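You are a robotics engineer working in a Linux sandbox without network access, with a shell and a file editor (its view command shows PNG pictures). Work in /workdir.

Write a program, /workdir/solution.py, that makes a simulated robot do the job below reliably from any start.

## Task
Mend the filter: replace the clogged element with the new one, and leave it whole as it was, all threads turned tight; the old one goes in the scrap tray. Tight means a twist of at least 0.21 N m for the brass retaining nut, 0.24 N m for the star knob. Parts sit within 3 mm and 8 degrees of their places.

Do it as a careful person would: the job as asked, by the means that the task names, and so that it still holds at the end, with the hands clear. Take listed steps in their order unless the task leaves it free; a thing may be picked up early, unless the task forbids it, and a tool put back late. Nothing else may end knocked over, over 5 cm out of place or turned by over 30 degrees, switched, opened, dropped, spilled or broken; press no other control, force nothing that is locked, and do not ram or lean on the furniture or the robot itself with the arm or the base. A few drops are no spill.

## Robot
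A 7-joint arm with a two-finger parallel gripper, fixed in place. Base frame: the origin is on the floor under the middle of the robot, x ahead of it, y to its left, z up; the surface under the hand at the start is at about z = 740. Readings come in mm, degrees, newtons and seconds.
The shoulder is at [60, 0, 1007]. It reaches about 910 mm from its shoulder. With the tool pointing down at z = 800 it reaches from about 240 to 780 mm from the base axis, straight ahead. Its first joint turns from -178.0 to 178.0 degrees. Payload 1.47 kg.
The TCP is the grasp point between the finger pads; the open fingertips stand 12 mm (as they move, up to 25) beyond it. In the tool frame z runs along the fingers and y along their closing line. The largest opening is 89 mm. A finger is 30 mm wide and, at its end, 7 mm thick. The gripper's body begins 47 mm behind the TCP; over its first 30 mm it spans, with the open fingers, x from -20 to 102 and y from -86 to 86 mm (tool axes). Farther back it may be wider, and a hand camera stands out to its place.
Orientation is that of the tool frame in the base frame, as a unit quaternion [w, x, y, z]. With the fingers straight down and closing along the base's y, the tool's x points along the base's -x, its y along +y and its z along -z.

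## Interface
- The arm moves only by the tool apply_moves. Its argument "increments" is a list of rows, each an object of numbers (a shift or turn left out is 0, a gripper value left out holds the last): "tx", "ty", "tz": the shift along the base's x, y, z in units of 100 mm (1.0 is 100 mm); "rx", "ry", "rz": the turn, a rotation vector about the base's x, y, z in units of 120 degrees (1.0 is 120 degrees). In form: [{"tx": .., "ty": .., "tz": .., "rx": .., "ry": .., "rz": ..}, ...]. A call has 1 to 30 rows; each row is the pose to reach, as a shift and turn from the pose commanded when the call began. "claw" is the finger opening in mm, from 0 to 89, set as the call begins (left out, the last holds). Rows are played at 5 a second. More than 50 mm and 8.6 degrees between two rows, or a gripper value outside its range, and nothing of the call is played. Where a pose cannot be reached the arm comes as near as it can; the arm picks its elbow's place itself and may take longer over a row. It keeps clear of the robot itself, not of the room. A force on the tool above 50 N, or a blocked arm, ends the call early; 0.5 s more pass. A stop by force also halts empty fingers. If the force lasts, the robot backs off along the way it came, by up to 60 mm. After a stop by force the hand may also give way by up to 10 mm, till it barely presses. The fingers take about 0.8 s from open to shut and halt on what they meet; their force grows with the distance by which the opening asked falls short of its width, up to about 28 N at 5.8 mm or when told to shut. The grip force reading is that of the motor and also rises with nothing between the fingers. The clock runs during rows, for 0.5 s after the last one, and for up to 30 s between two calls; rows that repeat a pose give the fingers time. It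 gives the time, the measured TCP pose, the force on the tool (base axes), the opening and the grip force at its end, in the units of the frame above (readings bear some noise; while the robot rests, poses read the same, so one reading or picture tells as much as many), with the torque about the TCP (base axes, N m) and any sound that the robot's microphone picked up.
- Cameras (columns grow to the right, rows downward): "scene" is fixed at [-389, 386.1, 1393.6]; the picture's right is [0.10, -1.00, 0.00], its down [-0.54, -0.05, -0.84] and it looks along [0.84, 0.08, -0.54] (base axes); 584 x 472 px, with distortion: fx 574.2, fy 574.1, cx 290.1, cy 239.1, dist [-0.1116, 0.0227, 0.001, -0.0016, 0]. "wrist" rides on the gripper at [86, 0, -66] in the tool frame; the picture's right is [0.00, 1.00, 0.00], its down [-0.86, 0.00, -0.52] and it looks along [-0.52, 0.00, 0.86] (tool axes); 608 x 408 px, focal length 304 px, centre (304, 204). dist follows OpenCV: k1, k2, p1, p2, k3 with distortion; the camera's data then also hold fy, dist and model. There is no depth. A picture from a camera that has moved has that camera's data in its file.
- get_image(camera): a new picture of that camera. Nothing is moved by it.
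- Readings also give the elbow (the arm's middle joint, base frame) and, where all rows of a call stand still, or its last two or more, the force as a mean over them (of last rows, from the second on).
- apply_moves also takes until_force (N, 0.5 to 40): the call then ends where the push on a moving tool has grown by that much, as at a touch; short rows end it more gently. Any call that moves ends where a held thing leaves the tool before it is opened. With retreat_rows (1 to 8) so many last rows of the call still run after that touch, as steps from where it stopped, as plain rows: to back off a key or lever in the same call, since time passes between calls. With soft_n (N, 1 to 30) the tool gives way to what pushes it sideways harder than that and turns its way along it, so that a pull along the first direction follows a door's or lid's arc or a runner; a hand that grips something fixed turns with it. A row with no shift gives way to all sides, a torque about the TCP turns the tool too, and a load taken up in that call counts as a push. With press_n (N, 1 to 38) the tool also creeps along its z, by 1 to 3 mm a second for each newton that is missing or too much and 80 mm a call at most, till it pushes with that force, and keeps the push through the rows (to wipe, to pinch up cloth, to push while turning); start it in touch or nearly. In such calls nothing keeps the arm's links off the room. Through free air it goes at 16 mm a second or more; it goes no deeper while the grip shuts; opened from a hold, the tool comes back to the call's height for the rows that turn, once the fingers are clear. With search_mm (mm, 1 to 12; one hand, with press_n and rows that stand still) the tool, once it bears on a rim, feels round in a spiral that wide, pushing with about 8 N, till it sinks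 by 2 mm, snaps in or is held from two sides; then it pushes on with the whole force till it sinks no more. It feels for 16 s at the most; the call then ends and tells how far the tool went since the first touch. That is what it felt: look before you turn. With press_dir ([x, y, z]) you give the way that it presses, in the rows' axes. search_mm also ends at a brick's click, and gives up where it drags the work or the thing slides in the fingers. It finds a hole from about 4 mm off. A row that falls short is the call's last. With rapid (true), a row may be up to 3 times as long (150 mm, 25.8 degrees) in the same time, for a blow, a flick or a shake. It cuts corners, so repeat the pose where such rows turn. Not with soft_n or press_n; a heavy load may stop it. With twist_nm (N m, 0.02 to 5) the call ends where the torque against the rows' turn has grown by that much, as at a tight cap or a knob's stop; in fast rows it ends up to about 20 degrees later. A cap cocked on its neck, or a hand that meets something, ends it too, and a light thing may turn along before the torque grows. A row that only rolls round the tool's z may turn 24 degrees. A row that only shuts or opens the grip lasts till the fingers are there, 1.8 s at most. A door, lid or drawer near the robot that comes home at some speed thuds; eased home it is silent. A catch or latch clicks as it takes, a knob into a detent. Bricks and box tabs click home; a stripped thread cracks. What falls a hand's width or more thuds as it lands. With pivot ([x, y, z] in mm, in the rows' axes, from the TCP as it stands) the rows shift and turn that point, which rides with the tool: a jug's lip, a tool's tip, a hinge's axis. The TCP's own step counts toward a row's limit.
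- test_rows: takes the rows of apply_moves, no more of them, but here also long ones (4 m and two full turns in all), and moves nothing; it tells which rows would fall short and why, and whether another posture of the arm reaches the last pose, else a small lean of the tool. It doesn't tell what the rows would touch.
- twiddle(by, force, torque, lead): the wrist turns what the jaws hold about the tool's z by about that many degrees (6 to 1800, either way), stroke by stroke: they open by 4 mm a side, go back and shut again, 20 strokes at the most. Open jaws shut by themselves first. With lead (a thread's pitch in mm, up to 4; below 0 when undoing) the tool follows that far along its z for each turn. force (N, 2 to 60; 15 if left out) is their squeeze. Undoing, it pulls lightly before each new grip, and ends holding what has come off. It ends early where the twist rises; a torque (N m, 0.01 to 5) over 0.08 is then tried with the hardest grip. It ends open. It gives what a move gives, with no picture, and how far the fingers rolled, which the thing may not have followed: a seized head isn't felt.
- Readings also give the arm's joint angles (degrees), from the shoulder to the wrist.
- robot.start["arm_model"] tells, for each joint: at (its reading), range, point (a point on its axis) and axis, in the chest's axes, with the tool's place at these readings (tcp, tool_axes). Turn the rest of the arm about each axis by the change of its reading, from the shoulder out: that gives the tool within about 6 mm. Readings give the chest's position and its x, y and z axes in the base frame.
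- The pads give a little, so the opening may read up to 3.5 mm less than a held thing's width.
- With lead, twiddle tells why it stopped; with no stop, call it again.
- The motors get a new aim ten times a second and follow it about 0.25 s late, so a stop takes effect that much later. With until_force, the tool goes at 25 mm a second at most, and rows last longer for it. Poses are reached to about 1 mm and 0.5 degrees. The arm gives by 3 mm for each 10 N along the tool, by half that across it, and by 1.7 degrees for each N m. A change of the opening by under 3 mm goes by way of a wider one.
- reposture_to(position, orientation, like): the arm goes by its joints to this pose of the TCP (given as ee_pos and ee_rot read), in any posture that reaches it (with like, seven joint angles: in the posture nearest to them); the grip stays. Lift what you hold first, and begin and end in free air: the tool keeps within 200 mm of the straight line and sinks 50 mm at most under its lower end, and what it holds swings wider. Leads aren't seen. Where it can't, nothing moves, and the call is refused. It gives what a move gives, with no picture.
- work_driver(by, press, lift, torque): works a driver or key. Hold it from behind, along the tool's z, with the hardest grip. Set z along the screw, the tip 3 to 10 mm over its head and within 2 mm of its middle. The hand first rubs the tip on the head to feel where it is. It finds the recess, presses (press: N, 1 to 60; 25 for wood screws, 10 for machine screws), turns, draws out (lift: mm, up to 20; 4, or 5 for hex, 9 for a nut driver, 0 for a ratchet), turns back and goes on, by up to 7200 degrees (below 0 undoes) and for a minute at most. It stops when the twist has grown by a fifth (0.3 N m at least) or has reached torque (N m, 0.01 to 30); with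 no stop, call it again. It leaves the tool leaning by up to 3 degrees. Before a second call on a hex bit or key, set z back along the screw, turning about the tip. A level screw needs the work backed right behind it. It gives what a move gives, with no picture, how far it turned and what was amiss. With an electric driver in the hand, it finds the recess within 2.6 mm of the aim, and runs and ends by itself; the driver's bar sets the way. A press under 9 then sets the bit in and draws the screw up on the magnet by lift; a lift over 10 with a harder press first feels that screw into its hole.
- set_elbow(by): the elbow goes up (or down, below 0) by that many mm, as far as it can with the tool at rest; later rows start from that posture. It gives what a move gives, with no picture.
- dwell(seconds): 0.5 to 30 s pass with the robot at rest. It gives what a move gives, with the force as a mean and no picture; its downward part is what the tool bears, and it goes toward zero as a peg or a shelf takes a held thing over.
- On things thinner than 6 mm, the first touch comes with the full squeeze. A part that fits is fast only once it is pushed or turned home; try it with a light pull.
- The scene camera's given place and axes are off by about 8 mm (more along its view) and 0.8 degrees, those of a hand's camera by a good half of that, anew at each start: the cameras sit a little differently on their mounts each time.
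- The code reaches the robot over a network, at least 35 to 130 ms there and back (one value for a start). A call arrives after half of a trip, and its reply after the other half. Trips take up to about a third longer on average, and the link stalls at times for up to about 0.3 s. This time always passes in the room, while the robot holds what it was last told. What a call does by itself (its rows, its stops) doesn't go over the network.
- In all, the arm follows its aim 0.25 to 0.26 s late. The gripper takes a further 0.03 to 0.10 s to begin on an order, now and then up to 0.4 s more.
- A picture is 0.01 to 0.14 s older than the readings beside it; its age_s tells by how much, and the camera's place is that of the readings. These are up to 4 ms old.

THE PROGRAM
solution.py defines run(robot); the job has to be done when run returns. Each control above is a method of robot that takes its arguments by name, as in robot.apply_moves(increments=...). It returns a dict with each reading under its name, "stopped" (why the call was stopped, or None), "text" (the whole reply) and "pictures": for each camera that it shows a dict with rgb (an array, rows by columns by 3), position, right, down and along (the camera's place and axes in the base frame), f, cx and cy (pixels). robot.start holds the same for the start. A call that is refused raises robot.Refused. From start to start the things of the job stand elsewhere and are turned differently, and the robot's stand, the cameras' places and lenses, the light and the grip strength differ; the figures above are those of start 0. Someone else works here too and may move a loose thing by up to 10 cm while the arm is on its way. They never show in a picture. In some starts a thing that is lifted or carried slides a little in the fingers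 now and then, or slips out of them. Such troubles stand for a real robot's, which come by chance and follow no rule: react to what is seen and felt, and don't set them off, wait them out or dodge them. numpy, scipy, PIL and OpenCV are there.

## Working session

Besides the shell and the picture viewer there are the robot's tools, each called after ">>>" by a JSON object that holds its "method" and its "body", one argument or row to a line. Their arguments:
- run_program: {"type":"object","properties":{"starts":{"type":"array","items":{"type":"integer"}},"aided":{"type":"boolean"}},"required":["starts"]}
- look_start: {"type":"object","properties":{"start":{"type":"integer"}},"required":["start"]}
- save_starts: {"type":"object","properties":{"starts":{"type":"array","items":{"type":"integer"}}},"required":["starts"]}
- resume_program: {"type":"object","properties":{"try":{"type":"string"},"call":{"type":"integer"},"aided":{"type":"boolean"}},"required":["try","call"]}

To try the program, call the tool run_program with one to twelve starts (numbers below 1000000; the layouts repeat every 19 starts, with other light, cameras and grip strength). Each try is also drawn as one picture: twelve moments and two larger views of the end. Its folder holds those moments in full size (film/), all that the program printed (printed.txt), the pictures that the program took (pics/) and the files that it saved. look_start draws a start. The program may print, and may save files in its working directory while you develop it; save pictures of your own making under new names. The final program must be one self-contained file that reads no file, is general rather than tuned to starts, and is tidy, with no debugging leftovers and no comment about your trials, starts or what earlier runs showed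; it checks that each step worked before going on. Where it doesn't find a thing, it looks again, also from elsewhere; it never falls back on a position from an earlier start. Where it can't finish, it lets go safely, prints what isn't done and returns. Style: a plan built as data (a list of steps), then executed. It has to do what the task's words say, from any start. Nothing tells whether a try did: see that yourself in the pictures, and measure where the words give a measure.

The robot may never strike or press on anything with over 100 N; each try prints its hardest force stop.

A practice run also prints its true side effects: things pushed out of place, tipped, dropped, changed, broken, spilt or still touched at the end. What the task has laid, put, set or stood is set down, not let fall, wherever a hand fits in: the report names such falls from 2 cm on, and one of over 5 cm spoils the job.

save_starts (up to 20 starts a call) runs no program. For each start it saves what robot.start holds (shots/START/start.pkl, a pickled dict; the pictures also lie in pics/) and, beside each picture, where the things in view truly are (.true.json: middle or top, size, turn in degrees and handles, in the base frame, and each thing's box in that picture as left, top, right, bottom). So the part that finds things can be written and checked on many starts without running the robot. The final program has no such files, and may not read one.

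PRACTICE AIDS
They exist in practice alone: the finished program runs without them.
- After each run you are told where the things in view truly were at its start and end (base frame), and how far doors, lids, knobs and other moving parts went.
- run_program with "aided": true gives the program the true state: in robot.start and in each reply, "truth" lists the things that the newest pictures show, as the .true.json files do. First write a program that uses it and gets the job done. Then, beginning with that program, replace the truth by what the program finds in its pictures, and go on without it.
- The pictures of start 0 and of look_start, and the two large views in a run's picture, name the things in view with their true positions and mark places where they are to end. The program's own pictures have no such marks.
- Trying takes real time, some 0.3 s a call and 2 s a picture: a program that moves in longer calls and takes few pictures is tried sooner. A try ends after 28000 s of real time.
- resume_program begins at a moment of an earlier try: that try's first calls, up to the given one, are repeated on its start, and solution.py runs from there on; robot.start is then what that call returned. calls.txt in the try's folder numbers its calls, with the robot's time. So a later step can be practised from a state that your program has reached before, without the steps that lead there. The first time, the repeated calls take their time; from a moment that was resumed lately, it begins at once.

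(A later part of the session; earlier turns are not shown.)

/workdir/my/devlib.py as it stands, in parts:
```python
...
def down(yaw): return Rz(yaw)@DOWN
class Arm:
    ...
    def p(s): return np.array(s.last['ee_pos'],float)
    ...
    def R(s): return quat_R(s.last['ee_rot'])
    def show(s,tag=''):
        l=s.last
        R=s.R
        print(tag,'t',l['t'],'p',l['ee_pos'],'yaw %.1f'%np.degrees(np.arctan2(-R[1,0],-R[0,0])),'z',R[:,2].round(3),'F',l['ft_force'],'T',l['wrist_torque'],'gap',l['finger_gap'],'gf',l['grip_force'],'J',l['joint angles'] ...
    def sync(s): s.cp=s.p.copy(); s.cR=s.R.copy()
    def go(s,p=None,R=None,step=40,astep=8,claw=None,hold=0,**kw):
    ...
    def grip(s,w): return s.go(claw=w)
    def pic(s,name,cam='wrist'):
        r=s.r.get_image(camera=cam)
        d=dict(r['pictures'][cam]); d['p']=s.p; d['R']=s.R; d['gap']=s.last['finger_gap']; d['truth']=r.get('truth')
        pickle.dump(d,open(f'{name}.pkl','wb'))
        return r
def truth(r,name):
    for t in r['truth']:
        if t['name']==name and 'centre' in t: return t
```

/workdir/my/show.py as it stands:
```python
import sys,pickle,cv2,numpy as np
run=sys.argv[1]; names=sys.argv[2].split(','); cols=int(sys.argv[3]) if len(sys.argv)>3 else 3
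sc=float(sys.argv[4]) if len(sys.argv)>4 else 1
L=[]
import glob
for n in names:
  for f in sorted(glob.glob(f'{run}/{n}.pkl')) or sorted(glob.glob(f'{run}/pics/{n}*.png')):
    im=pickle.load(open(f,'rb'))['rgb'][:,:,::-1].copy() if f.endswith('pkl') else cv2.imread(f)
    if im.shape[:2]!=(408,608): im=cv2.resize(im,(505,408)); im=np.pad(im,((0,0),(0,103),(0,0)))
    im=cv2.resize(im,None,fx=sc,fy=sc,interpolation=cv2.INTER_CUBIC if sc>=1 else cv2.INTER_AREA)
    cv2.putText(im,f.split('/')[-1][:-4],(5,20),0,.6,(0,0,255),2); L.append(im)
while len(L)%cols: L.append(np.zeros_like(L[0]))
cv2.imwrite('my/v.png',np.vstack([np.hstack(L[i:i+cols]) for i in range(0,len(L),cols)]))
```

>>> {"method": "resume_program", "body": {
  "try": "004_start0",
  "call": 32,
  "aided": true
}}

```text
start 0: the program ran to its end; ended at 264 s after 35 calls; force stops 0; side effects: none; picture: runs/005_start0/film.png
truly, at the start (base frame, mm): element middle [252.0, 593.0, 786.0], turned -9.0 degrees; filter cover middle [240.0, 453.0, 835.0], turned -45.0 degrees; star knob middle [240.0, 453.0, 891.0], turned -45.0 degrees; scrap tray top [445.0, 382.0, 762.0], turned -45.0 degrees; filter head middle [240.0, 453.0, 829.0], turned -45.0 degrees; filter kit board middle [255.0, 467.0, 749.0], turned -45.0 degrees; scrap tray middle [445.0, 382.0, 773.0], turned -45.0 degrees
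truly, at the end (base frame, mm): element middle [252.0, 593.0, 786.0], turned -9.0 degrees; filter cover middle [63.0, 515.0, 803.0], turned -48.0 degrees; brass retaining nut middle [240.0, 452.0, 860.0], turned -45.0 degrees; star knob middle [274.0, 305.0, 769.0], turned -62.0 degrees; clogged element middle [240.0, 452.0, 824.0], turned -45.0 degrees; scrap tray top [445.0, 382.0, 762.0], turned -45.0 degrees; filter head middle [240.0, 452.0, 829.0], turned -45.0 degrees; filter kit board middle [255.0, 467.0, 749.0], turned -45.0 degrees; scrap tray middle [445.0, 382.0, 773.0], turned -45.0 degrees; filter leaflet middle [449.0, 749.0, 873.0], turned -33.0 degrees; knurled collet nut middle [42.0, 792.0, 752.0], turned 135.0 degrees; knurled collet nut middle [89.0, 839.0, 752.0], turned 135.0 degrees
758.0, 900.0]}, {'name': 'filter kit board', 'centre': [255.0, 467.0, 749.0], 'size': [540.0, 300.0, 18.0], 'yaw': -45.0, 'tilt': 0, 'foot_top_z': [740.0, 758.0]}, {'name': 'scrap tray', 'centre': [445.0, 382.0, 773.0], 'size': [120.0, 120.0, 30.0], 'yaw': -45.0, 'tilt': 0, 'foot_top_z': [758.0, 788.0]}, {'name': 'filter leaflet', 'centre': [449.0, 749.0, 873.0], 'size': [420.0, 193.0, 265.0], 'yaw': -33.0, 'tilt': 0, 'foot_top_z': [740.0, 1005.0]}]
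 t 255.3 p [61.7, 515.0, 847.5] yaw -135.0 z [-0.002  0.004 -1.   ] F [-0.5, 0.2, -2.4] T [0.03, -0.01, 0.0] gap 57.9 gf 27.8 J [49.7, 22.6, 43.0, 115.7, -20.3, 49.0, 58.9] stop None
touch t 257.0 p [63.1, 515.8, 833.9] yaw -135.0 z [ 0.001  0.003 -1.   ] F [0.6, -2.1, 0.3] T [0.0, 0.01, -0.01] gap 57.9 gf 27.1 J [50.6, 24.3, 41.8, 115.9, -21.8, 47.5, 59.8] stop stopped in row 6: the force on the tool changed by as much as was asked; the commanded pose now lies on the row's line, as far along as the tool got
[{'name': 'element', 'centre': [252.0, 593.0, 786.0], 'size': [40.0, 40.0, 56.0], 'yaw': -9.0, 'tilt': 0, 'foot_top_z': [758.0, 814.0]}, {'name': 'filter cover', 'centre': [63.0, 515.0, 803.0], 'size': [58.0, 58.0, 90.0], 'yaw': -48.0, 'tilt': 0, 'foot_top_z': [758.0, 848.0]}, {'name': 'brass retaining nut', 'centre': [240.0, 452.0, 860.0], 'size': [32.0, 32.0, 17.0], 'yaw': -45.0, 'tilt': 0, 'foot_top_z': [852.0, 869.0]}, {'name': 'star knob', 'centre': [274.0, 305.0, 769.0], 'size': [36.0, 34.0, 23.0], 'yaw': -62.0, 'tilt': 0, 'foot_top_z': [758.0, 781.0]}, {'name': 'clogged element', 'centre': [240.0, 452.0, 824.0], 'size': [40.0, 40.0, 56.0], 'yaw': -45.0, 'tilt': 0, 'foot_top_z': [796.0, 852.0]}, {'name': 'scrap tray', 'top': [445.0, 382.0, 762.0], 'size': [110.0, 110.0], 'yaw': -45.0}, {'name': 'filter head', 'centre': [240.0, 452.0, 829.0], 'size': [150.0, 110.0, 142.0], 'yaw': -45.0, 'tilt': 0, 'foot_top_z': [758.0, 900.0]}, {'name': 'filter kit board', 'centre': [255.0, 467.0, 749.0], 'size': [540.0, 300.0, 18.0], 'yaw': -45.0, 'tilt': 0, 'foot_top_z': [740.0, 758.0]}, {'name': 'scrap tray', 'centre': [445.0, 382.0, 773.0], 'size': [120.0, 120.0, 30.0], 'yaw': -45.0, 'tilt': 0, 'foot_top_z': [758.0, 788.0]}, {'name': 'filter leaflet', 'centre': [449.0, 749.0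, 873.0], 'size': [420.0, 193.0, 265.0], 'yaw': -33.0, 'tilt': 0, 'foot_top_z': [740.0, 1005.0]}, {'name': 'knurled collet nut', 'centre': [42.0, 792.0, 752.0], 'size': [34.0, 34.0, 24.0], 'yaw': 135.0, 'tilt': 0, 'foot_top_z': [740.0, 764.0]}]
```

```bash
cd /workdir; python3 my/show.py runs/005_start0 'a[0-57],b[0-2]' 3; grep -E '^(touch)? t' runs/005_start0/printed.txt | cut -c1-170
```

```text
 t 226.5 p [240.5, 452.5, 967.4] yaw 49.9 z [ 0.001  0.003 -1.   ] F [-0.5, 0.1, 0.4] T [0.0, -0.03, -0.01] gap 34.2 gf 27.9 J [21.9, 4.7, 47.7, 113.1, -3.9, 63.6, -158.7
 t 236.1 p [270.6, 305.7, 796.5] yaw -134.5 z [-0.006 -0.002 -1.   ] F [0.1, 0.8, 0.3] T [0.01, 0.03, -0.01] gap 34.2 gf 27.4 J [23.7, 0.7, 31.6, 148.9, -0.5, 30.8, 10.2]
touch t 237.7 p [274.2, 305.1, 784.6] yaw -134.6 z [-0.004 -0.002 -1.   ] F [0.3, -0.9, 1.4] T [0.0, 0.0, 0.0] gap 34.2 gf 27.5 J [23.4, 3.5, 31.0, 148.8, -3.5, 28.5, 12.
 t 245.5 p [242.1, 451.2, 864.4] yaw -134.6 z [ 0.002  0.001 -1.   ] F [0.2, 0.2, -0.3] T [0.0, -0.02, 0.04] gap 88.9 gf 0.1 J [31.2, 13.4, 38.2, 121.7, -11.0, 48.1, 30.7
 t 247.4 p [241.4, 451.9, 864.9] yaw -135.0 z [-0.002  0.004 -1.   ] F [-2.8, 2.0, 0.0] T [-0.02, -0.02, -0.01] gap 57.9 gf 27.4 J [31.2, 13.3, 38.2, 121.7, -10.9, 48.1, 
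 t 248.8 p [241.3, 452.8, 877.5] yaw -135.0 z [-0.002  0.004 -1.   ] F [-0.3, -0.4, -2.4] T [0.0, 0.03, 0.01] gap 57.9 gf 28.1 J [30.9, 12.0, 38.6, 120.9, -9.6, 49.9, 30.
 t 251.8 p [240.9, 451.9, 1007.7] yaw -135.0 z [-0.002  0.004 -1.   ] F [0.6, 0.3, -1.8] T [0.01, -0.02, -0.01] gap 57.9 gf 27.9 J [29.2, 2.3, 39.6, 108.2, -1.4, 69.9, 24
 t 255.3 p [61.7, 515.0, 847.5] yaw -135.0 z [-0.002  0.004 -1.   ] F [-0.5, 0.2, -2.4] T [0.03, -0.01, 0.0] gap 57.9 gf 27.8 J [49.7, 22.6, 43.0, 115.7, -20.3, 49.0, 58.
touch t 257.0 p [63.1, 515.8, 833.9] yaw -135.0 z [ 0.001  0.003 -1.   ] F [0.6, -2.1, 0.3] T [0.0, 0.01, -0.01] gap 57.9 gf 27.1 J [50.6, 24.3, 41.8, 115.9, -21.8, 47.5,
```

View /workdir/my/v.png

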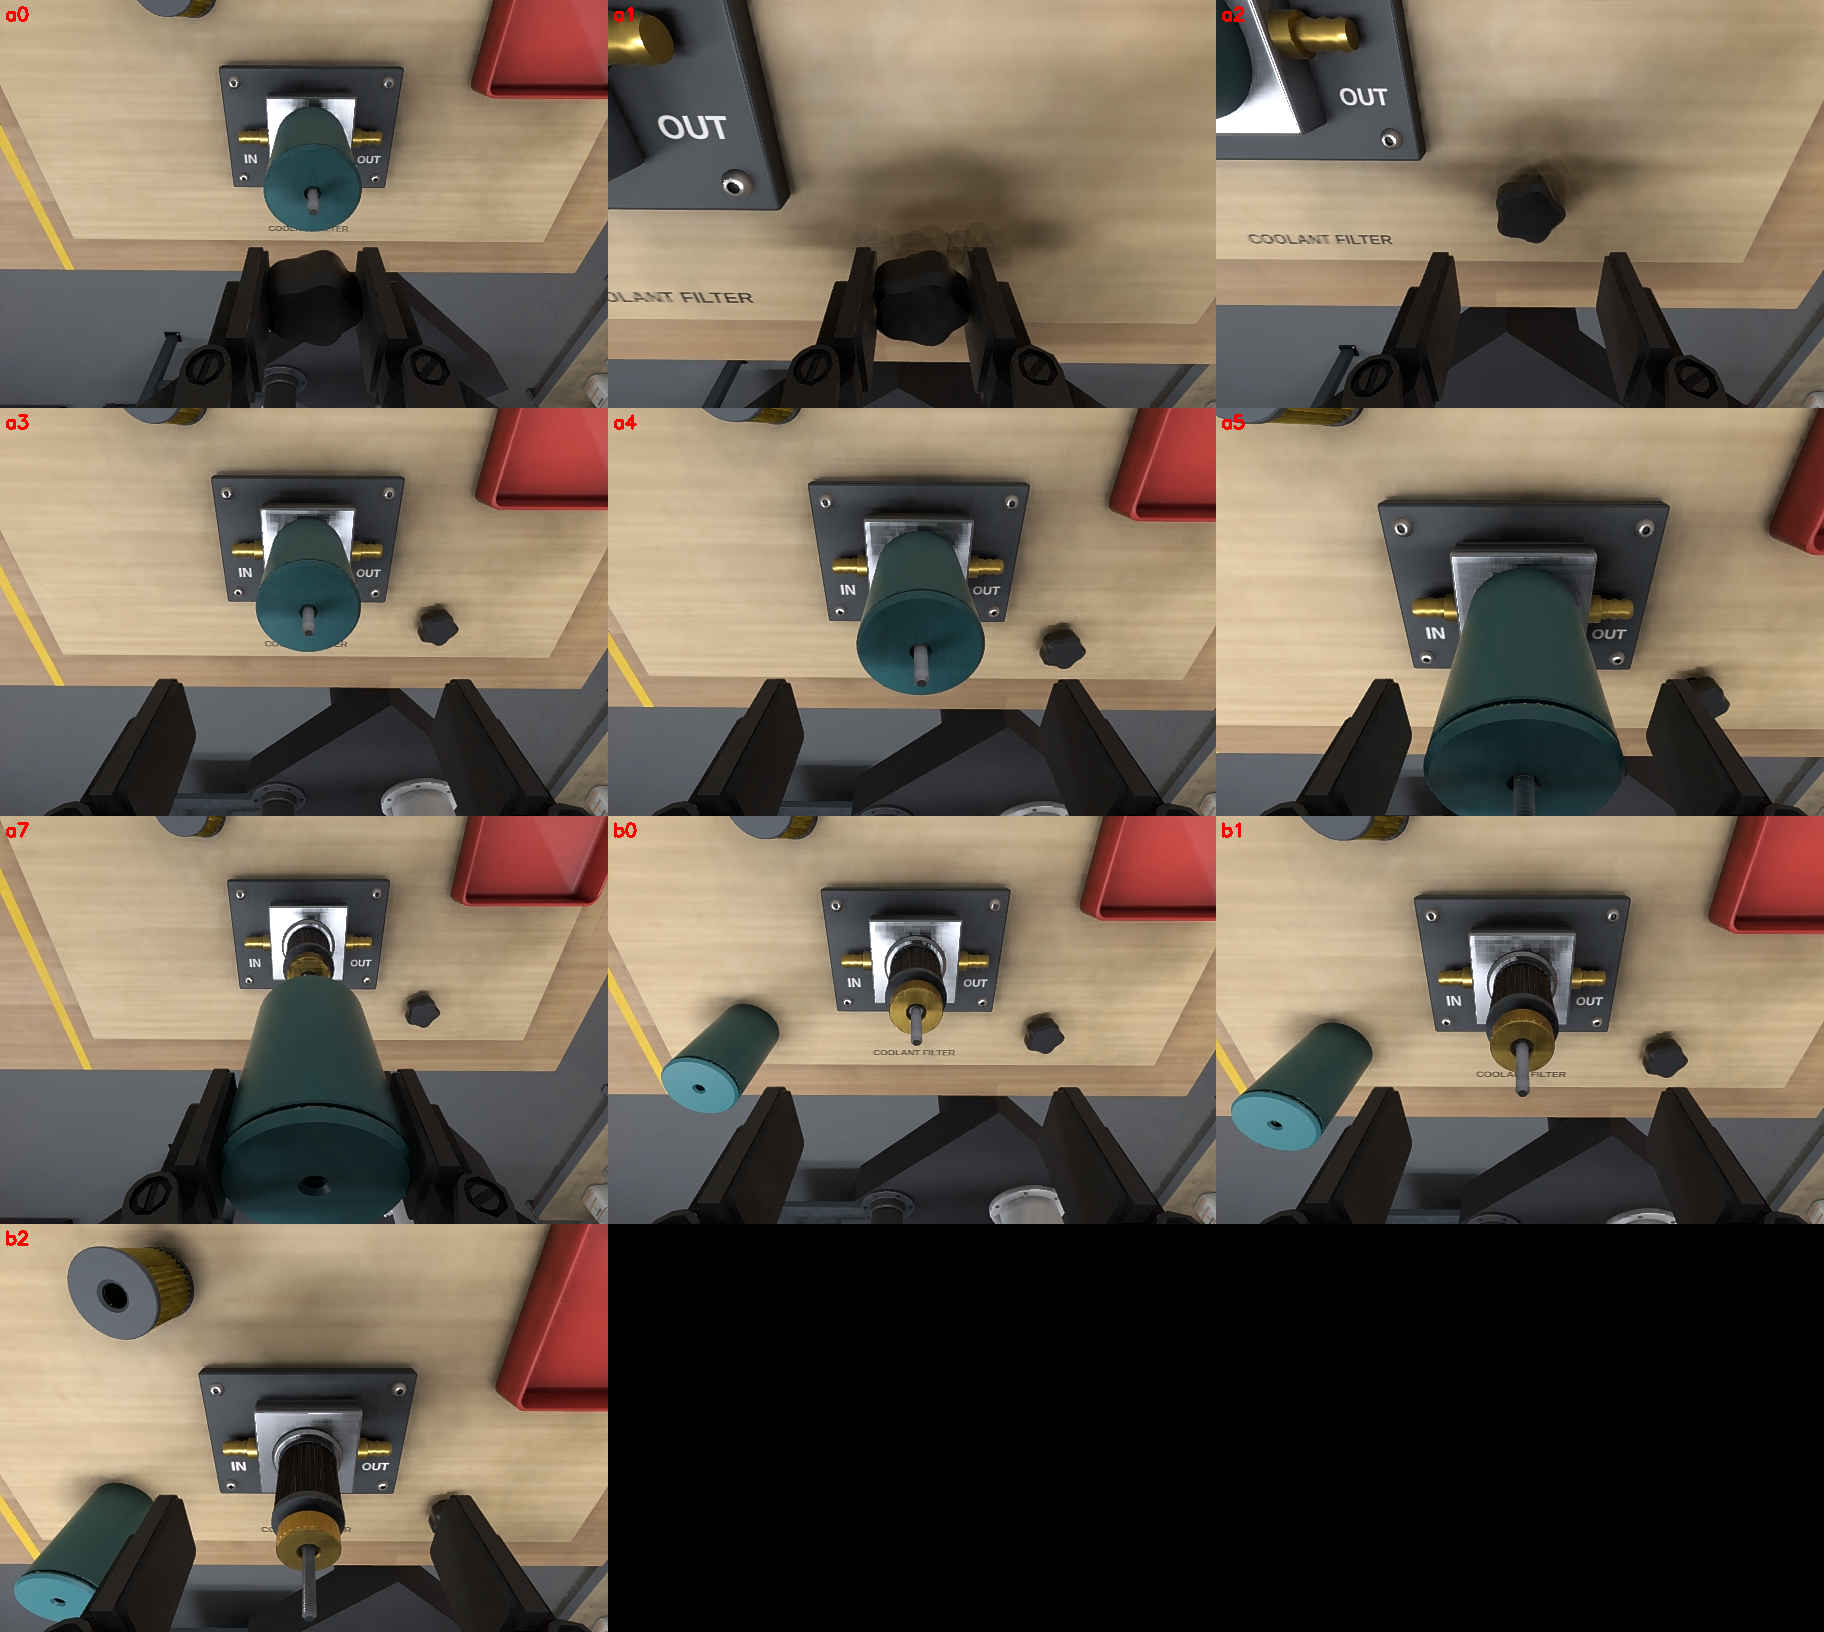

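```bash
cd /workdir; tail -1 runs/005_start0/calls.txt; cat >> my/devlib.py <<'E'
def yaw_of(R): return np.degrees(np.arctan2(-R[1,0],-R[0,0]))
def settle(a,p,R,n=3,tol=.25):
    for i in range(n):
        e=np.array(p)-a.p; 
        er=Rot.from_matrix(R@a.R.T)
        if np.linalg.norm(e)<tol and er.magnitude()<.003: break
        a.go(a.cp+e,er.as_matrix()@a.cR,hold=2)
def roll(a,deg,rate=20,dz=0,**kw):
    n=int(np.ceil(abs(deg)/rate))
    z=-a.cR[:,2]
    rows=[dict(rx=z[0]*deg*i/n/120,ry=z[1]*deg*i/n/120,rz=z[2]*deg*i/n/120,tz=dz*i/n/100) for i in range(1,n+1)]
    a.last=a.r.apply_moves(increments=rows,**kw)
    a.cR=Rot.from_rotvec(z*deg,degrees=True).as_matrix()@a.cR; a.cp=a.cp+[0,0,dz]
    if a.last['stopped'] or 'press_n' in kw: a.sync()
E
cat my/devlib.py > solution.py; cat >> solution.py <<'E'
def run(robot):
    a=Arm(robot)
    a.show()
    k=np.array([240.1,452.6,0.]); u=np.array([.7071,-.7071,0]); v=np.array([.7071,.7071,0]); Z=np.array([0,0,1.])
    Y=-135
    a.go(k+Z*930,down(Y),claw=46); 
    roll(a,-110); a.show()
    a.go(k+Z*881,hold=2); a.show(); settle(a,k+Z*881,down(Y-110)); a.show()
    for i in range(12):
        t0=time.time()
        a.grip(0); a.show('grip')
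        if i==0: a.pic('a0')
        roll(a,240); a.show('rolled')
        z0=a.p[2]
        a.go(a.cp+Z*4,step=1,hold=2,until_force=5); a.show('pull')
        r=a.pic('x'); print(truth(r,'brass retaining nut'), time.time()-t0)
        if not a.last['stopped'] and a.last['ft_force'][2]>-3: break
        a.grip(44)
        roll(a,-240,rate=23); a.show('back')
        settle(a,k+Z*(881+.83*(i+1)),down(Y-110),n=2); a.show('settled')
    a.go(a.cp+Z*50,step=8,until_force=10); a.show(); roll(a,-120); a.pic('a1')
E
```

```text
67 264.1 s get_image
```

>>> {"method": "resume_program", "body": {
  "try": "005_start0",
  "call": 67,
  "aided": true
}}

```text
start 0: the program ran to its end; ended at 397 s after 94 calls; force stops 0; side effects: fl retainer is still touched; picture: runs/006_start0/film.png
truly, at the start (base frame, mm): element middle [252.0, 593.0, 786.0], turned -9.0 degrees; filter cover middle [240.0, 453.0, 835.0], turned -45.0 degrees; star knob middle [240.0, 453.0, 891.0], turned -45.0 degrees; scrap tray top [445.0, 382.0, 762.0], turned -45.0 degrees; filter head middle [240.0, 453.0, 829.0], turned -45.0 degrees; filter kit board middle [255.0, 467.0, 749.0], turned -45.0 degrees; scrap tray middle [445.0, 382.0, 773.0], turned -45.0 degrees
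truly, at the end (base frame, mm): element middle [252.0, 593.0, 786.0], turned -9.0 degrees; filter cover middle [63.0, 516.0, 803.0], turned -45.0 degrees; brass retaining nut middle [240.0, 453.0, 925.0], turned -50.0 degrees; star knob middle [274.0, 305.0, 769.0], turned -62.0 degrees; clogged element middle [240.0, 452.0, 824.0], turned -45.0 degrees; scrap tray top [445.0, 382.0, 762.0], turned -45.0 degrees; filter head middle [240.0, 453.0, 829.0], turned -45.0 degrees; filter kit board middle [255.0, 467.0, 749.0], turned -45.0 degrees; scrap tray middle [445.0, 382.0, 773.0], turned -45.0 degrees; filter leaflet middle [449.0, 749.0, 873.0], turned -33.0 degrees; knurled collet nut middle [42.0, 792.0, 752.0], turned 135.0 degrees
.3, 452.3, 889.9] yaw 114.7 z [-0.004 -0.002 -1.   ] F [-0.4, 0.2, -0.6] T [0.02, -0.01, 0.03] gap 44.4 gf 0.1 J [41.7, 9.7, 27.4, 119.7, -5.4, 52.1, 137.2] stop None
settled t 375.1 p [239.3, 452.8, 888.9] yaw 115.1 z [ 0.004 -0.    -1.   ] F [0.0, 0.0, 0.2] T [0.0, -0.03, 0.03] gap 44.4 gf 0.1 J [41.9, 9.5, 27.5, 120.1, -5.9, 51.5, 137.7] stop None
grip t 376.2 p [240.1, 453.3, 888.9] yaw 115.1 z [ 0.006 -0.002 -1.   ] F [1.5, 0.3, 0.3] T [0.01, -0.02, -0.02] gap 30.6 gf 27.7 J [41.9, 9.6, 27.5, 120.1, -6.0, 51.5, 137.7] stop None
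rolled t 379.2 p [240.6, 452.9, 889.0] yaw -4.8 z [ 0.002  0.002 -1.   ] F [2.6, 0.0, 2.5] T [0.0, -0.03, -0.02] gap 30.6 gf 27.7 J [15.4, 14.5, 55.5, 119.8, -15.2, 52.6, -95.8] stop None
pull t 381.1 p [240.4, 452.3, 890.5] yaw -4.5 z [ 0.006  0.004 -1.   ] F [1.5, 1.3, -1.2] T [0.02, -0.02, 0.01] gap 30.6 gf 28.0 J [15.1, 14.1, 55.7, 120.0, -14.9, 52.6, -96.3] stop stopped in row 6: the force on the tool changed by as much as was asked; the commanded pose now lies on the row's line, as far along as the tool got
{'name': 'brass retaining nut', 'centre': [240.0, 452.0, 871.0], 'size': [32.0, 32.0, 17.0], 'yaw': -169.0, 'tilt': 1, 'foot_top_z': [862.0, 880.0]} 16.241416454315186
back t 384.8 p [241.0, 451.9, 891.0] yaw 115.3 z [ 0.008  0.002 -1.   ] F [-0.1, 0.3, 0.6] T [0.02, 0.01, 0.01] gap 44.2 gf 0.0 J [41.5, 9.1, 27.8, 120.3, -6.0, 51.5, 137.3] stop None
settled t 387.1 p [240.7, 452.1, 889.1] yaw 114.7 z [ 0. -0. -1.] F [-0.7, -0.3, 0.1] T [-0.03, -0.01, -0.03] gap 44.2 gf 0.0 J [41.4, 9.5, 27.7, 120.2, -5.6, 51.6, 137.5] stop None
grip t 388.2 p [240.6, 452.0, 889.2] yaw 114.7 z [ 0. -0. -1.] F [0.4, 0.9, -0.3] T [-0.02, -0.01, 0.0] gap 30.6 gf 28.0 J [41.4, 9.5, 27.7, 120.2, -5.6, 51.6, 137.5] stop None
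rolled t 391.2 p [239.7, 453.0, 890.2] yaw -5.0 z [-0.004  0.002 -1.   ] F [0.2, -0.4, 0.0] T [-0.04, -0.03, -0.03] gap 30.6 gf 27.6 J [14.7, 14.8, 56.2, 119.6, -15.1, 53.0, -95.6] stop None
pull t 392.9 p [240.4, 453.1, 892.8] yaw -5.3 z [-0.006  0.    -1.   ] F [-1.4, -0.4, -1.8] T [-0.03, 0.03, -0.04] gap 30.6 gf 28.6 J [14.6, 14.6, 56.3, 119.3, -14.7, 53.5, -95.7] stop None
{'name': 'brass retaining nut', 'centre': [241.0, 453.0, 873.0], 'size': [32.0, 32.0, 17.0], 'yaw': 70.0, 'tilt': 0, 'foot_top_z': [864.0, 882.0]} 16.235198974609375
 t 395.5 p [240.3, 453.7, 943.5] yaw -5.3 z [-0.004  0.002 -1.   ] F [0.0, -0.3, -1.4] T [-0.01, 0.02, -0.01] gap 30.6 gf 27.8 J [11.9, 9.0, 58.8, 115.1, -8.5, 60.5, -100.1] stop None
```

```bash
cd /workdir; cut -c1-190 runs/006_start0/printed.txt
```

```text
 t 264.0 p [270.0, 481.1, 899.5] yaw -134.7 z [ 0.001  0.003 -1.   ] F [-0.5, 0.1, 0.6] T [0.0, -0.03, -0.01] gap 88.6 gf 0.0 J [33.0, 17.4, 36.4, 110.3, -12.2, 56.0, 29.6] stop None
 t 266.8 p [239.8, 452.8, 929.6] yaw 114.7 z [-0.003  0.002 -1.   ] F [-0.3, 0.5, -0.2] T [-0.03, -0.02, -0.01] gap 45.6 gf 0.2 J [38.1, 6.3, 31.1, 116.8, -3.6, 57.8, 136.3] stop None
 t 268.2 p [238.2, 451.8, 881.6] yaw 114.9 z [-0.003  0.002 -1.   ] F [0.7, -0.3, -0.5] T [-0.02, 0.02, -0.01] gap 45.6 gf 0.0 J [38.9, 10.3, 30.6, 120.9, -6.4, 50.3, 138.2] stop None
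 t 271.6 p [240.2, 452.6, 879.9] yaw 115.4 z [-0.003  0.002 -1.   ] F [0.0, 0.0, -0.2] T [-0.04, -0.01, 0.02] gap 45.6 gf 0.1 J [38.8, 10.7, 30.4, 120.7, -6.7, 50.2, 137.7] stop None
grip t 272.8 p [240.3, 452.7, 879.9] yaw 115.4 z [-0.003  0.002 -1.   ] F [0.7, -0.2, 0.1] T [0.0, -0.04, 0.01] gap 31.2 gf 27.8 J [38.8, 10.7, 30.4, 120.8, -6.7, 50.1, 137.7] stop None
rolled t 275.8 p [240.3, 452.6, 880.8] yaw -4.7 z [ 0.008 -0.    -1.   ] F [2.2, -4.1, 1.6] T [-0.02, -0.08, 0.0] gap 30.7 gf 27.5 J [6.9, 20.7, 65.7, 119.9, -24.2, 53.6, -89.4] stop None
pull t 276.8 p [240.3, 452.6, 880.8] yaw -4.7 z [ 0.008  0.002 -1.   ] F [2.2, 0.8, -0.1] T [-0.03, -0.01, 0.02] gap 30.7 gf 28.2 J [6.7, 20.6, 65.8, 120.0, -24.1, 53.5, -89.4] stop stopped 
{'name': 'brass retaining nut', 'centre': [240.0, 453.0, 861.0], 'size': [32.0, 32.0, 17.0], 'yaw': -169.0, 'tilt': 0, 'foot_top_z': [853.0, 870.0]} 16.66024923324585
back t 280.7 p [238.8, 453.7, 880.3] yaw 115.2 z [ 0.008 -0.005 -1.   ] F [0.1, 0.5, 0.2] T [0.0, 0.01, 0.01] gap 44.6 gf 0.0 J [39.6, 10.9, 30.2, 120.3, -7.8, 50.7, 139.2] stop None
settled t 283.0 p [240.4, 451.5, 880.9] yaw 114.8 z [-0.007 -0.    -1.   ] F [0.0, 0.1, -0.3] T [-0.02, 0.01, 0.02] gap 44.6 gf 0.0 J [38.8, 10.5, 30.3, 120.7, -6.3, 50.5, 137.9] stop None
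grip t 284.1 p [240.6, 451.7, 881.0] yaw 114.7 z [-0.006  0.002 -1.   ] F [-0.3, 0.2, 0.7] T [0.03, 0.0, 0.03] gap 31.2 gf 27.9 J [38.8, 10.5, 30.3, 120.7, -6.3, 50.4, 138.0] stop None
rolled t 287.1 p [239.9, 452.6, 881.9] yaw -4.9 z [-0.018  0.001 -1.   ] F [-1.4, 0.6, -0.3] T [-0.19, -0.03, 0.05] gap 30.6 gf 27.9 J [7.3, 20.3, 64.7, 119.6, -21.6, 53.7, -91.3] stop None
pull t 288.2 p [239.9, 452.6, 881.9] yaw -5.0 z [-0.018  0.001 -1.   ] F [-0.9, 0.8, -0.7] T [0.01, -0.02, 0.04] gap 30.6 gf 28.5 J [7.3, 20.2, 64.6, 119.6, -21.6, 53.7, -91.2] stop stopped 
{'name': 'brass retaining nut', 'centre': [240.0, 452.0, 862.0], 'size': [32.0, 32.0, 17.0], 'yaw': 71.0, 'tilt': 0, 'foot_top_z': [854.0, 871.0]} 14.095250606536865
back t 291.9 p [240.2, 453.2, 880.6] yaw 114.6 z [-0.025  0.006 -1.   ] F [0.0, -0.4, 0.2] T [-0.01, 0.04, -0.01] gap 44.4 gf 0.0 J [39.8, 10.8, 29.0, 120.3, -4.8, 50.6, 136.8] stop None
settled t 294.2 p [240.3, 451.7, 882.2] yaw 114.9 z [ 0.002 -0.001 -1.   ] F [-0.1, 0.0, 0.9] T [0.04, 0.03, -0.02] gap 44.4 gf 0.1 J [40.4, 10.2, 28.9, 120.6, -6.5, 50.6, 138.1] stop None
grip t 295.3 p [240.3, 452.6, 883.6] yaw 114.8 z [ 0.002 -0.001 -1.   ] F [2.3, -0.5, 1.4] T [0.02, 0.07, 0.04] gap 31.2 gf 28.0 J [40.4, 10.2, 28.9, 120.4, -6.4, 50.8, 138.2] stop None
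rolled t 298.3 p [240.2, 452.3, 884.4] yaw -5.0 z [ 0.012  0.001 -1.   ] F [0.5, -0.2, 2.8] T [0.0, -0.02, -0.03] gap 30.9 gf 27.7 J [10.1, 17.3, 61.6, 120.3, -20.1, 52.6, -91.9] stop None
pull t 299.3 p [240.2, 452.3, 884.4] yaw -4.9 z [ 0.012  0.005 -1.   ] F [0.4, 0.7, -0.3] T [0.04, 0.0, -0.02] gap 30.9 gf 27.8 J [10.1, 17.3, 61.6, 120.4, -20.0, 52.5, -92.1] stop stopped i
{'name': 'brass retaining nut', 'centre': [240.0, 452.0, 863.0], 'size': [32.0, 32.0, 17.0], 'yaw': -49.0, 'tilt': 0, 'foot_top_z': [855.0, 872.0]} 12.605594396591187
back t 303.0 p [241.2, 452.4, 884.1] yaw 114.6 z [ 0.022  0.005 -1.   ] F [0.0, -0.3, 0.3] T [-0.07, 0.06, -0.01] gap 44.8 gf 0.0 J [40.2, 9.7, 29.4, 121.1, -7.7, 50.0, 139.4] stop None
settled t 305.3 p [240.4, 452.8, 883.6] yaw 114.7 z [-0.001  0.003 -1.   ] F [-0.8, 0.3, 0.3] T [0.02, 0.0, 0.0] gap 44.8 gf 0.1 J [39.8, 10.3, 29.5, 120.4, -6.4, 50.8, 138.1] stop None
grip t 306.5 p [240.1, 452.7, 883.6] yaw 114.9 z [-0.002  0.001 -1.   ] F [-1.2, -0.7, 0.9] T [-0.01, 0.05, 0.02] gap 30.8 gf 27.9 J [39.8, 10.3, 29.5, 120.4, -6.4, 50.8, 138.1] stop None
rolled t 309.4 p [240.7, 452.5, 884.7] yaw -4.7 z [-0.008 -0.004 -1.   ] F [0.1, -0.6, 2.4] T [0.07, -0.17, -0.02] gap 30.8 gf 27.6 J [9.6, 18.7, 62.2, 119.2, -20.0, 54.0, -92.6] stop None
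pull t 310.9 p [240.7, 452.5, 884.7] yaw -5.0 z [-0.01  -0.004 -1.   ] F [-0.3, 0.4, 0.1] T [0.04, -0.05, -0.01] gap 30.8 gf 28.3 J [9.5, 18.6, 62.2, 119.3, -19.9, 53.8, -92.5] stop stopped 
{'name': 'brass retaining nut', 'centre': [240.0, 452.0, 864.0], 'size': [32.0, 32.0, 17.0], 'yaw': -169.0, 'tilt': 0, 'foot_top_z': [856.0, 873.0]} 12.840386867523193
back t 314.6 p [239.3, 453.2, 884.2] yaw 114.7 z [-0.007 -0.003 -1.   ] F [-0.2, 0.3, -0.4] T [0.01, 0.01, 0.01] gap 44.3 gf 0.1 J [40.5, 10.3, 28.9, 120.1, -6.0, 51.2, 138.2] stop None
settled t 316.9 p [239.9, 452.8, 885.0] yaw 115.3 z [ 0.002 -0.001 -1.   ] F [-0.2, 0.3, -0.2] T [-0.02, 0.0, -0.01] gap 44.3 gf 0.1 J [40.5, 10.1, 28.9, 120.2, -6.5, 51.1, 137.8] stop None
grip t 318.0 p [240.0, 452.8, 885.1] yaw 114.7 z [ 0.002 -0.001 -1.   ] F [0.0, 0.3, -0.2] T [0.0, -0.01, 0.01] gap 30.9 gf 27.9 J [40.5, 10.1, 28.9, 120.2, -6.5, 51.1, 138.3] stop None
rolled t 320.9 p [240.7, 452.5, 886.0] yaw -4.9 z [-0.002 -0.006 -1.   ] F [-2.5, -3.3, 5.3] T [-0.03, -0.05, 0.0] gap 30.9 gf 28.1 J [11.3, 17.4, 60.3, 119.3, -18.8, 53.7, -93.2] stop None
pull t 322.6 p [240.6, 452.5, 886.1] yaw -5.2 z [-0.002 -0.004 -1.   ] F [-0.1, -0.3, 0.1] T [0.0, 0.02, 0.01] gap 30.9 gf 28.3 J [11.2, 17.3, 60.3, 119.4, -18.7, 53.6, -93.1] stop stopped i
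{'name': 'brass retaining nut', 'centre': [240.0, 452.0, 865.0], 'size': [32.0, 32.0, 17.0], 'yaw': 71.0, 'tilt': 0, 'foot_top_z': [857.0, 874.0]} 12.717865705490112
back t 326.3 p [240.2, 452.4, 886.4] yaw 115.0 z [-0.    -0.004 -1.   ] F [-0.5, 0.0, 0.3] T [0.01, -0.01, 0.0] gap 44.5 gf 0.0 J [40.7, 10.0, 28.6, 120.0, -6.3, 51.5, 137.9] stop None
settled t 328.6 p [240.8, 453.1, 885.2] yaw 115.0 z [-0.002  0.004 -1.   ] F [-0.3, -0.6, -1.2] T [-0.05, 0.0, -0.02] gap 44.5 gf 0.1 J [40.5, 10.0, 28.6, 120.4, -5.9, 50.7, 137.4] stop None
grip t 329.8 p [239.9, 453.1, 885.1] yaw 115.1 z [ 0.004  0.007 -1.   ] F [-2.3, -1.1, -0.2] T [-0.01, 0.03, -0.02] gap 30.7 gf 27.8 J [40.7, 9.8, 28.7, 120.6, -6.2, 50.5, 137.8] stop None
rolled t 332.7 p [241.0, 452.5, 886.3] yaw -4.7 z [ 0.  0. -1.] F [-0.5, -5.1, 6.7] T [-0.2, 0.06, -0.03] gap 30.7 gf 28.0 J [11.6, 16.8, 59.7, 119.7, -18.2, 53.1, -93.9] stop None
pull t 334.3 p [241.0, 452.5, 886.3] yaw -4.8 z [ 0.  0. -1.] F [0.5, 0.4, 0.0] T [-0.03, -0.02, -0.01] gap 30.7 gf 28.1 J [11.6, 16.7, 59.8, 119.7, -18.1, 53.1, -93.8] stop stopped in row 5
{'name': 'brass retaining nut', 'centre': [240.0, 453.0, 866.0], 'size': [32.0, 32.0, 17.0], 'yaw': -49.0, 'tilt': 0, 'foot_top_z': [858.0, 875.0]} 14.882078886032104
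back t 338.0 p [241.3, 452.0, 885.8] yaw 114.9 z [-0.002  0.001 -1.   ] F [-0.5, -0.6, 0.6] T [0.03, 0.05, 0.01] gap 44.3 gf 0.0 J [40.9, 9.9, 28.2, 120.3, -5.8, 51.1, 137.4] stop None
settled t 340.3 p [240.6, 452.6, 886.1] yaw 115.3 z [-0.002  0.001 -1.   ] F [0.4, -0.2, 0.3] T [0.04, -0.02, 0.02] gap 44.3 gf 0.2 J [40.9, 10.0, 28.3, 120.2, -5.8, 51.1, 137.2] stop None
grip t 341.5 p [240.1, 452.8, 886.2] yaw 115.0 z [ 0.004 -0.005 -1.   ] F [-1.9, -1.5, 0.7] T [0.01, -0.03, -0.04] gap 30.8 gf 28.0 J [41.2, 10.1, 28.2, 120.0, -6.5, 51.4, 138.2] stop None
rolled t 344.5 p [240.9, 452.5, 887.2] yaw -4.9 z [ 0.     0.002 -1.   ] F [2.0, 0.3, 2.3] T [-0.04, 0.02, -0.02] gap 30.8 gf 27.9 J [12.8, 15.9, 58.4, 119.9, -17.0, 52.8, -94.4] stop None
pull t 345.7 p [240.8, 452.5, 887.2] yaw -5.0 z [ 0.     0.002 -1.   ] F [2.0, 1.7, 1.3] T [-0.07, -0.01, 0.04] gap 30.8 gf 28.0 J [12.8, 15.9, 58.4, 119.8, -17.0, 52.8, -94.4] stop stopped 
{'name': 'brass retaining nut', 'centre': [240.0, 453.0, 867.0], 'size': [32.0, 32.0, 17.0], 'yaw': -169.0, 'tilt': 0, 'foot_top_z': [859.0, 876.0]} 13.62339997291565
back t 349.5 p [239.2, 451.8, 887.1] yaw 114.9 z [ 0.     0.004 -1.   ] F [0.1, -0.1, 0.1] T [-0.03, 0.03, 0.02] gap 44.3 gf 0.1 J [41.2, 9.4, 28.0, 120.7, -5.5, 50.9, 137.5] stop None
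settled t 351.8 p [241.1, 454.3, 886.8] yaw 114.8 z [-0.    -0.004 -1.   ] F [-1.1, 0.2, 0.5] T [0.03, 0.06, -0.04] gap 44.3 gf 0.1 J [41.4, 10.3, 27.9, 119.6, -6.2, 51.7, 138.2] stop None
grip t 353.0 p [240.4, 452.9, 886.9] yaw 114.8 z [-0.002 -0.006 -1.   ] F [-1.1, -2.2, 0.9] T [-0.03, 0.02, 0.02] gap 30.8 gf 28.5 J [41.4, 10.1, 27.9, 119.7, -6.1, 51.8, 138.0] stop None
rolled t 355.9 p [240.5, 452.8, 888.0] yaw -4.9 z [ 0.004 -0.008 -1.   ] F [-3.2, -2.8, 2.6] T [0.17, -0.1, -0.05] gap 30.8 gf 28.0 J [13.1, 16.3, 58.4, 119.3, -17.7, 53.7, -93.8] stop None
pull t 357.6 p [240.6, 452.8, 888.0] yaw -4.9 z [ 0.004 -0.008 -1.   ] F [-0.7, -0.2, -0.7] T [0.01, 0.01, 0.04] gap 30.8 gf 27.8 J [13.1, 16.4, 58.4, 119.2, -17.6, 53.8, -93.9] stop stopped
{'name': 'brass retaining nut', 'centre': [240.0, 453.0, 868.0], 'size': [32.0, 32.0, 17.0], 'yaw': 70.0, 'tilt': 0, 'foot_top_z': [860.0, 877.0]} 15.751559495925903
back t 361.3 p [239.6, 453.1, 886.9] yaw 115.0 z [ 0.004 -0.009 -1.   ] F [-0.5, 0.2, -0.5] T [0.01, -0.01, -0.01] gap 44.4 gf 0.0 J [41.8, 10.0, 27.7, 119.7, -6.5, 52.0, 138.3] stop None
settled t 363.6 p [241.0, 452.5, 888.4] yaw 115.1 z [-0.004 -0.002 -1.   ] F [0.1, 0.8, -0.5] T [0.03, 0.0, 0.01] gap 44.4 gf 0.1 J [41.3, 9.8, 27.8, 119.9, -5.5, 51.7, 137.1] stop None
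grip t 364.7 p [240.6, 452.4, 888.4] yaw 115.1 z [-0.004 -0.002 -1.   ] F [-0.9, -0.1, 0.7] T [0.02, 0.03, -0.03] gap 30.8 gf 27.5 J [41.3, 9.8, 27.8, 119.9, -5.5, 51.8, 137.0] stop None
rolled t 367.7 p [240.2, 452.7, 889.5] yaw -5.0 z [-0.002 -0.002 -1.   ] F [-3.5, -3.5, 1.7] T [0.08, -0.02, -0.03] gap 30.8 gf 28.1 J [14.2, 15.3, 56.9, 119.5, -15.9, 53.3, -95.2] stop None
pull t 369.1 p [240.3, 452.7, 889.5] yaw -4.5 z [-0.004  0.    -1.   ] F [-1.8, 0.0, -0.6] T [0.01, 0.01, 0.01] gap 30.8 gf 28.1 J [14.0, 15.2, 57.1, 119.6, -15.7, 53.1, -95.7] stop stopped 
{'name': 'brass retaining nut', 'centre': [240.0, 453.0, 869.0], 'size': [32.0, 32.0, 17.0], 'yaw': -49.0, 'tilt': 0, 'foot_top_z': [861.0, 878.0]} 15.07891845703125
back t 372.8 p [241.3, 452.3, 889.9] yaw 114.7 z [-0.004 -0.002 -1.   ] F [-0.4, 0.2, -0.6] T [0.02, -0.01, 0.03] gap 44.4 gf 0.1 J [41.7, 9.7, 27.4, 119.7, -5.4, 52.1, 137.2] stop None
settled t 375.1 p [239.3, 452.8, 888.9] yaw 115.1 z [ 0.004 -0.    -1.   ] F [0.0, 0.0, 0.2] T [0.0, -0.03, 0.03] gap 44.4 gf 0.1 J [41.9, 9.5, 27.5, 120.1, -5.9, 51.5, 137.7] stop None
grip t 376.2 p [240.1, 453.3, 888.9] yaw 115.1 z [ 0.006 -0.002 -1.   ] F [1.5, 0.3, 0.3] T [0.01, -0.02, -0.02] gap 30.6 gf 27.7 J [41.9, 9.6, 27.5, 120.1, -6.0, 51.5, 137.7] stop None
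rolled t 379.2 p [240.6, 452.9, 889.0] yaw -4.8 z [ 0.002  0.002 -1.   ] F [2.6, 0.0, 2.5] T [0.0, -0.03, -0.02] gap 30.6 gf 27.7 J [15.4, 14.5, 55.5, 119.8, -15.2, 52.6, -95.8] stop None
pull t 381.1 p [240.4, 452.3, 890.5] yaw -4.5 z [ 0.006  0.004 -1.   ] F [1.5, 1.3, -1.2] T [0.02, -0.02, 0.01] gap 30.6 gf 28.0 J [15.1, 14.1, 55.7, 120.0, -14.9, 52.6, -96.3] stop stopped 
{'name': 'brass retaining nut', 'centre': [240.0, 452.0, 871.0], 'size': [32.0, 32.0, 17.0], 'yaw': -169.0, 'tilt': 1, 'foot_top_z': [862.0, 880.0]} 16.241416454315186
back t 384.8 p [241.0, 451.9, 891.0] yaw 115.3 z [ 0.008  0.002 -1.   ] F [-0.1, 0.3, 0.6] T [0.02, 0.01, 0.01] gap 44.2 gf 0.0 J [41.5, 9.1, 27.8, 120.3, -6.0, 51.5, 137.3] stop None
settled t 387.1 p [240.7, 452.1, 889.1] yaw 114.7 z [ 0. -0. -1.] F [-0.7, -0.3, 0.1] T [-0.03, -0.01, -0.03] gap 44.2 gf 0.0 J [41.4, 9.5, 27.7, 120.2, -5.6, 51.6, 137.5] stop None
grip t 388.2 p [240.6, 452.0, 889.2] yaw 114.7 z [ 0. -0. -1.] F [0.4, 0.9, -0.3] T [-0.02, -0.01, 0.0] gap 30.6 gf 28.0 J [41.4, 9.5, 27.7, 120.2, -5.6, 51.6, 137.5] stop None
rolled t 391.2 p [239.7, 453.0, 890.2] yaw -5.0 z [-0.004  0.002 -1.   ] F [0.2, -0.4, 0.0] T [-0.04, -0.03, -0.03] gap 30.6 gf 27.6 J [14.7, 14.8, 56.2, 119.6, -15.1, 53.0, -95.6] stop None
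pull t 392.9 p [240.4, 453.1, 892.8] yaw -5.3 z [-0.006  0.    -1.   ] F [-1.4, -0.4, -1.8] T [-0.03, 0.03, -0.04] gap 30.6 gf 28.6 J [14.6, 14.6, 56.3, 119.3, -14.7, 53.5, -95.7] stop None
{'name': 'brass retaining nut', 'centre': [241.0, 453.0, 873.0], 'size': [32.0, 32.0, 17.0], 'yaw': 70.0, 'tilt': 0, 'foot_top_z': [864.0, 882.0]} 16.235198974609375
 t 395.5 p [240.3, 453.7, 943.5] yaw -5.3 z [-0.004  0.002 -1.   ] F [0.0, -0.3, -1.4] T [-0.01, 0.02, -0.01] gap 30.6 gf 27.8 J [11.9, 9.0, 58.8, 115.1, -8.5, 60.5, -100.1] stop None
```

```bash
cd /workdir; tail -1 runs/006_start0/calls.txt; python3 - <<'E'
s=open('my/devlib.py').read()
i=s.index("        print(tag,'t'"); j=s.index('\n',i)
s=s[:i]+"""        print(tag,'t%.0f'%l['t'],*l['ee_pos'],'| y%.0f'%np.degrees(np.arctan2(-R[1,0],-R[0,0])),*np.degrees(R[:2,2]).round(1),'| F',*l['ft_force'],'| T',*l['wrist_torque'],'| g',l['finger_gap'],'J7',l['joint angles'][6],(l['stopped'] or '')[:60])"""+s[j:]
open('my/devlib.py','w').write(s)
E
cat my/devlib.py > solution.py; cat >> solution.py <<'E'
def run(robot):
    a=Arm(robot)
    k=np.array([240.3,452.6,0.]); u=np.array([.7071,-.7071,0]); v=np.array([.7071,.7071,0]); Z=np.array([0,0,1.])
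    Y=-135
    a.go(k+Z*945,down(Y),hold=2)
    def e(tag): print(tag,*(a.p-a.cp).round(1),'|',*Rot.from_matrix(a.R@a.cR.T).as_rotvec(degrees=True).round(1),'t',a.last['t'])
    e('init')
    for i in range(3): a.go(hold=1); e('hold')
    for d in (.2,.2,.2,.5,.5,.5,1,1,1,3,3,3,10,-10,-14):
        a.go(a.cp+[d,0,0],hold=1); e(f'dx {d}')
    a.last=robot.dwell(seconds=2); e('dwell')
    a.pic('a0')
    q=k+150*u-10*v
    a.go(q+Z*945); a.go(q+Z*797,hold=1); a.pic('a1')
    a.go(q+Z*775,step=4,until_force=3); a.show('touch')
    a.grip(55); a.go(a.cp+Z*60,hold=1); r=a.pic('a2'); print(truth(r,'brass retaining nut'))
    a.go(q+Z*940); a.go(k+Z*940,hold=2,claw=60); a.pic('a3')
    a.go(k+Z*862,hold=2); a.show(); a.pic('a4')
    a.grip(0); a.show()
    a.go(k+Z*880,step=3,until_force=10); a.show()
    a.go(k+Z*985,step=15,hold=2); a.show(); r=a.pic('a5'); print(truth(r,'clogged element'))
    q=np.array([445,382,0])
    a.go(q+Z*985); a.go(q+Z*840,hold=1); a.pic('a6'); a.go(q+Z*815,step=4,until_force=3); a.show('touch')
    a.grip(60); a.go(q+Z*940); a.pic('a7')
    a.go(k+Z*940,hold=2); r=a.pic('b0')
    a.go(k+Z*880+v*70,hold=2); r=a.pic('b1'); a.go(k+Z*940+v*70);
E
```

```text
161 397.3 s get_image
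```

>>> {"method": "resume_program", "body": {
  "try": "006_start0",
  "call": 161,
  "aided": true
}}

```text
start 0: the program ran to its end; ended at 451 s after 49 calls; force stops 0; side effects: none; picture: runs/007_start0/film.png
truly, at the start (base frame, mm): element middle [252.0, 593.0, 786.0], turned -9.0 degrees; filter cover middle [240.0, 453.0, 835.0], turned -45.0 degrees; star knob middle [240.0, 453.0, 891.0], turned -45.0 degrees; scrap tray top [445.0, 382.0, 762.0], turned -45.0 degrees; filter head middle [240.0, 453.0, 829.0], turned -45.0 degrees; filter kit board middle [255.0, 467.0, 749.0], turned -45.0 degrees; scrap tray middle [445.0, 382.0, 773.0], turned -45.0 degrees
truly, at the end (base frame, mm): element middle [252.0, 593.0, 786.0], turned -9.0 degrees; filter cover middle [63.0, 516.0, 803.0], turned -45.0 degrees; brass retaining nut middle [341.0, 340.0, 766.0], turned -58.0 degrees; star knob middle [274.0, 305.0, 769.0], turned -62.0 degrees; clogged element middle [445.0, 383.0, 790.0], turned -45.0 degrees; scrap tray top [445.0, 382.0, 762.0], turned -45.0 degrees; filter head middle [240.0, 453.0, 829.0], turned -45.0 degrees; filter kit board middle [255.0, 467.0, 749.0], turned -45.0 degrees; scrap tray middle [445.0, 382.0, 773.0], turned -45.0 degrees; filter leaflet middle [449.0, 749.0, 873.0], turned -33.0 degrees; knurled collet nut middle [42.0, 792.0, 752.0], turned 135.0 degrees; knurled collet nut middle [89.0, 839.0, 752.0], turned 135.0 degrees
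init 0.6 -0.2 -0.3 | 0.1 0.1 -0.2 t 399.0
hold 0.5 -0.2 -0.4 | 0.1 0.1 -0.2 t 400.0
hold 0.5 -0.2 -0.4 | 0.1 0.1 -0.2 t 401.0
hold 0.5 -0.2 -0.4 | 0.1 0.1 -0.2 t 401.9
dx 0.2 0.3 -0.2 -0.4 | 0.1 0.1 -0.2 t 402.9
dx 0.2 0.2 0.1 0.7 | 0.2 0.2 -0.2 t 403.8
dx 0.2 0.8 1.1 0.0 | 0.1 0.1 -0.2 t 404.8
dx 0.5 0.4 1.0 0.1 | 0.1 0.1 -0.2 t 405.7
dx 0.5 1.0 0.1 0.0 | 0.1 0.1 -0.2 t 406.7
dx 0.5 0.4 0.1 0.0 | 0.1 0.1 -0.2 t 407.6
dx 1 0.5 0.2 -0.1 | 0.1 0.1 -0.2 t 408.6
dx 1 0.6 -0.6 -0.5 | 0.1 0.1 -0.2 t 409.5
dx 1 0.5 0.3 -0.3 | 0.1 0.1 -0.2 t 410.4
dx 3 0.6 -0.3 -0.5 | 0.1 0.1 -0.2 t 411.4
dx 3 0.4 0.0 -0.7 | 0.2 0.2 -0.2 t 412.4
dx 3 -0.1 0.3 -0.1 | 0.1 0.1 -0.2 t 413.3
dx 10 -0.2 -0.1 -0.4 | 0.1 0.1 -0.2 t 414.3
dx -10 -0.6 -0.2 -0.8 | 0.1 0.1 -0.2 t 415.2
dx -14 -0.7 0.8 0.2 | 0.1 0.1 -0.2 t 416.1
dwell -0.7 0.9 0.4 | 0.1 0.1 -0.2 t 418.7
touch t425 340.9 339.8 786.3 | y-135 -0.1 0.1 | F -0.1 -0.4 0.9 | T 0.0 -0.03 -0.01 | g 31.1 J7 17.9 stopped in row 5: the force on the tool changed by as much a
{'name': 'brass retaining nut', 'centre': [341.0, 340.0, 766.0], 'size': [32.0, 32.0, 17.0], 'yaw': -58.0, 'tilt': 0, 'foot_top_z': [758.0, 775.0]}
 t431 237.9 453.4 863.4 | y-135 -0.2 0.2 | F -0.1 0.9 1.0 | T 0.0 0.0 -0.03 | g 60.4 J7 34.5 
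 t433 238.8 452.6 863.8 | y-135 0.0 -0.1 | F 1.6 -1.6 0.5 | T -0.06 -0.02 -0.01 | g 39.8 J7 34.9 
 t435 239.1 452.4 879.0 | y-135 0.0 -0.1 | F -0.1 -0.3 0.0 | T 0.04 0.01 -0.03 | g 39.8 J7 33.3 
 t437 240.0 452.6 981.9 | y-135 0.0 -0.1 | F -0.3 -0.1 -1.1 | T -0.01 0.01 -0.01 | g 39.8 J7 26.5 
{'name': 'clogged element', 'centre': [241.0, 453.0, 942.0], 'size': [40.0, 40.0, 56.0], 'yaw': -45.0, 'tilt': 0, 'foot_top_z': [914.0, 970.0]}
touch t444 444.4 382.7 829.7 | y-135 0.0 -0.1 | F -0.1 -0.3 1.0 | T 0.01 0.01 0.0 | g 39.8 J7 14.5 stopped in row 5: the force on the tool changed by as much a
```

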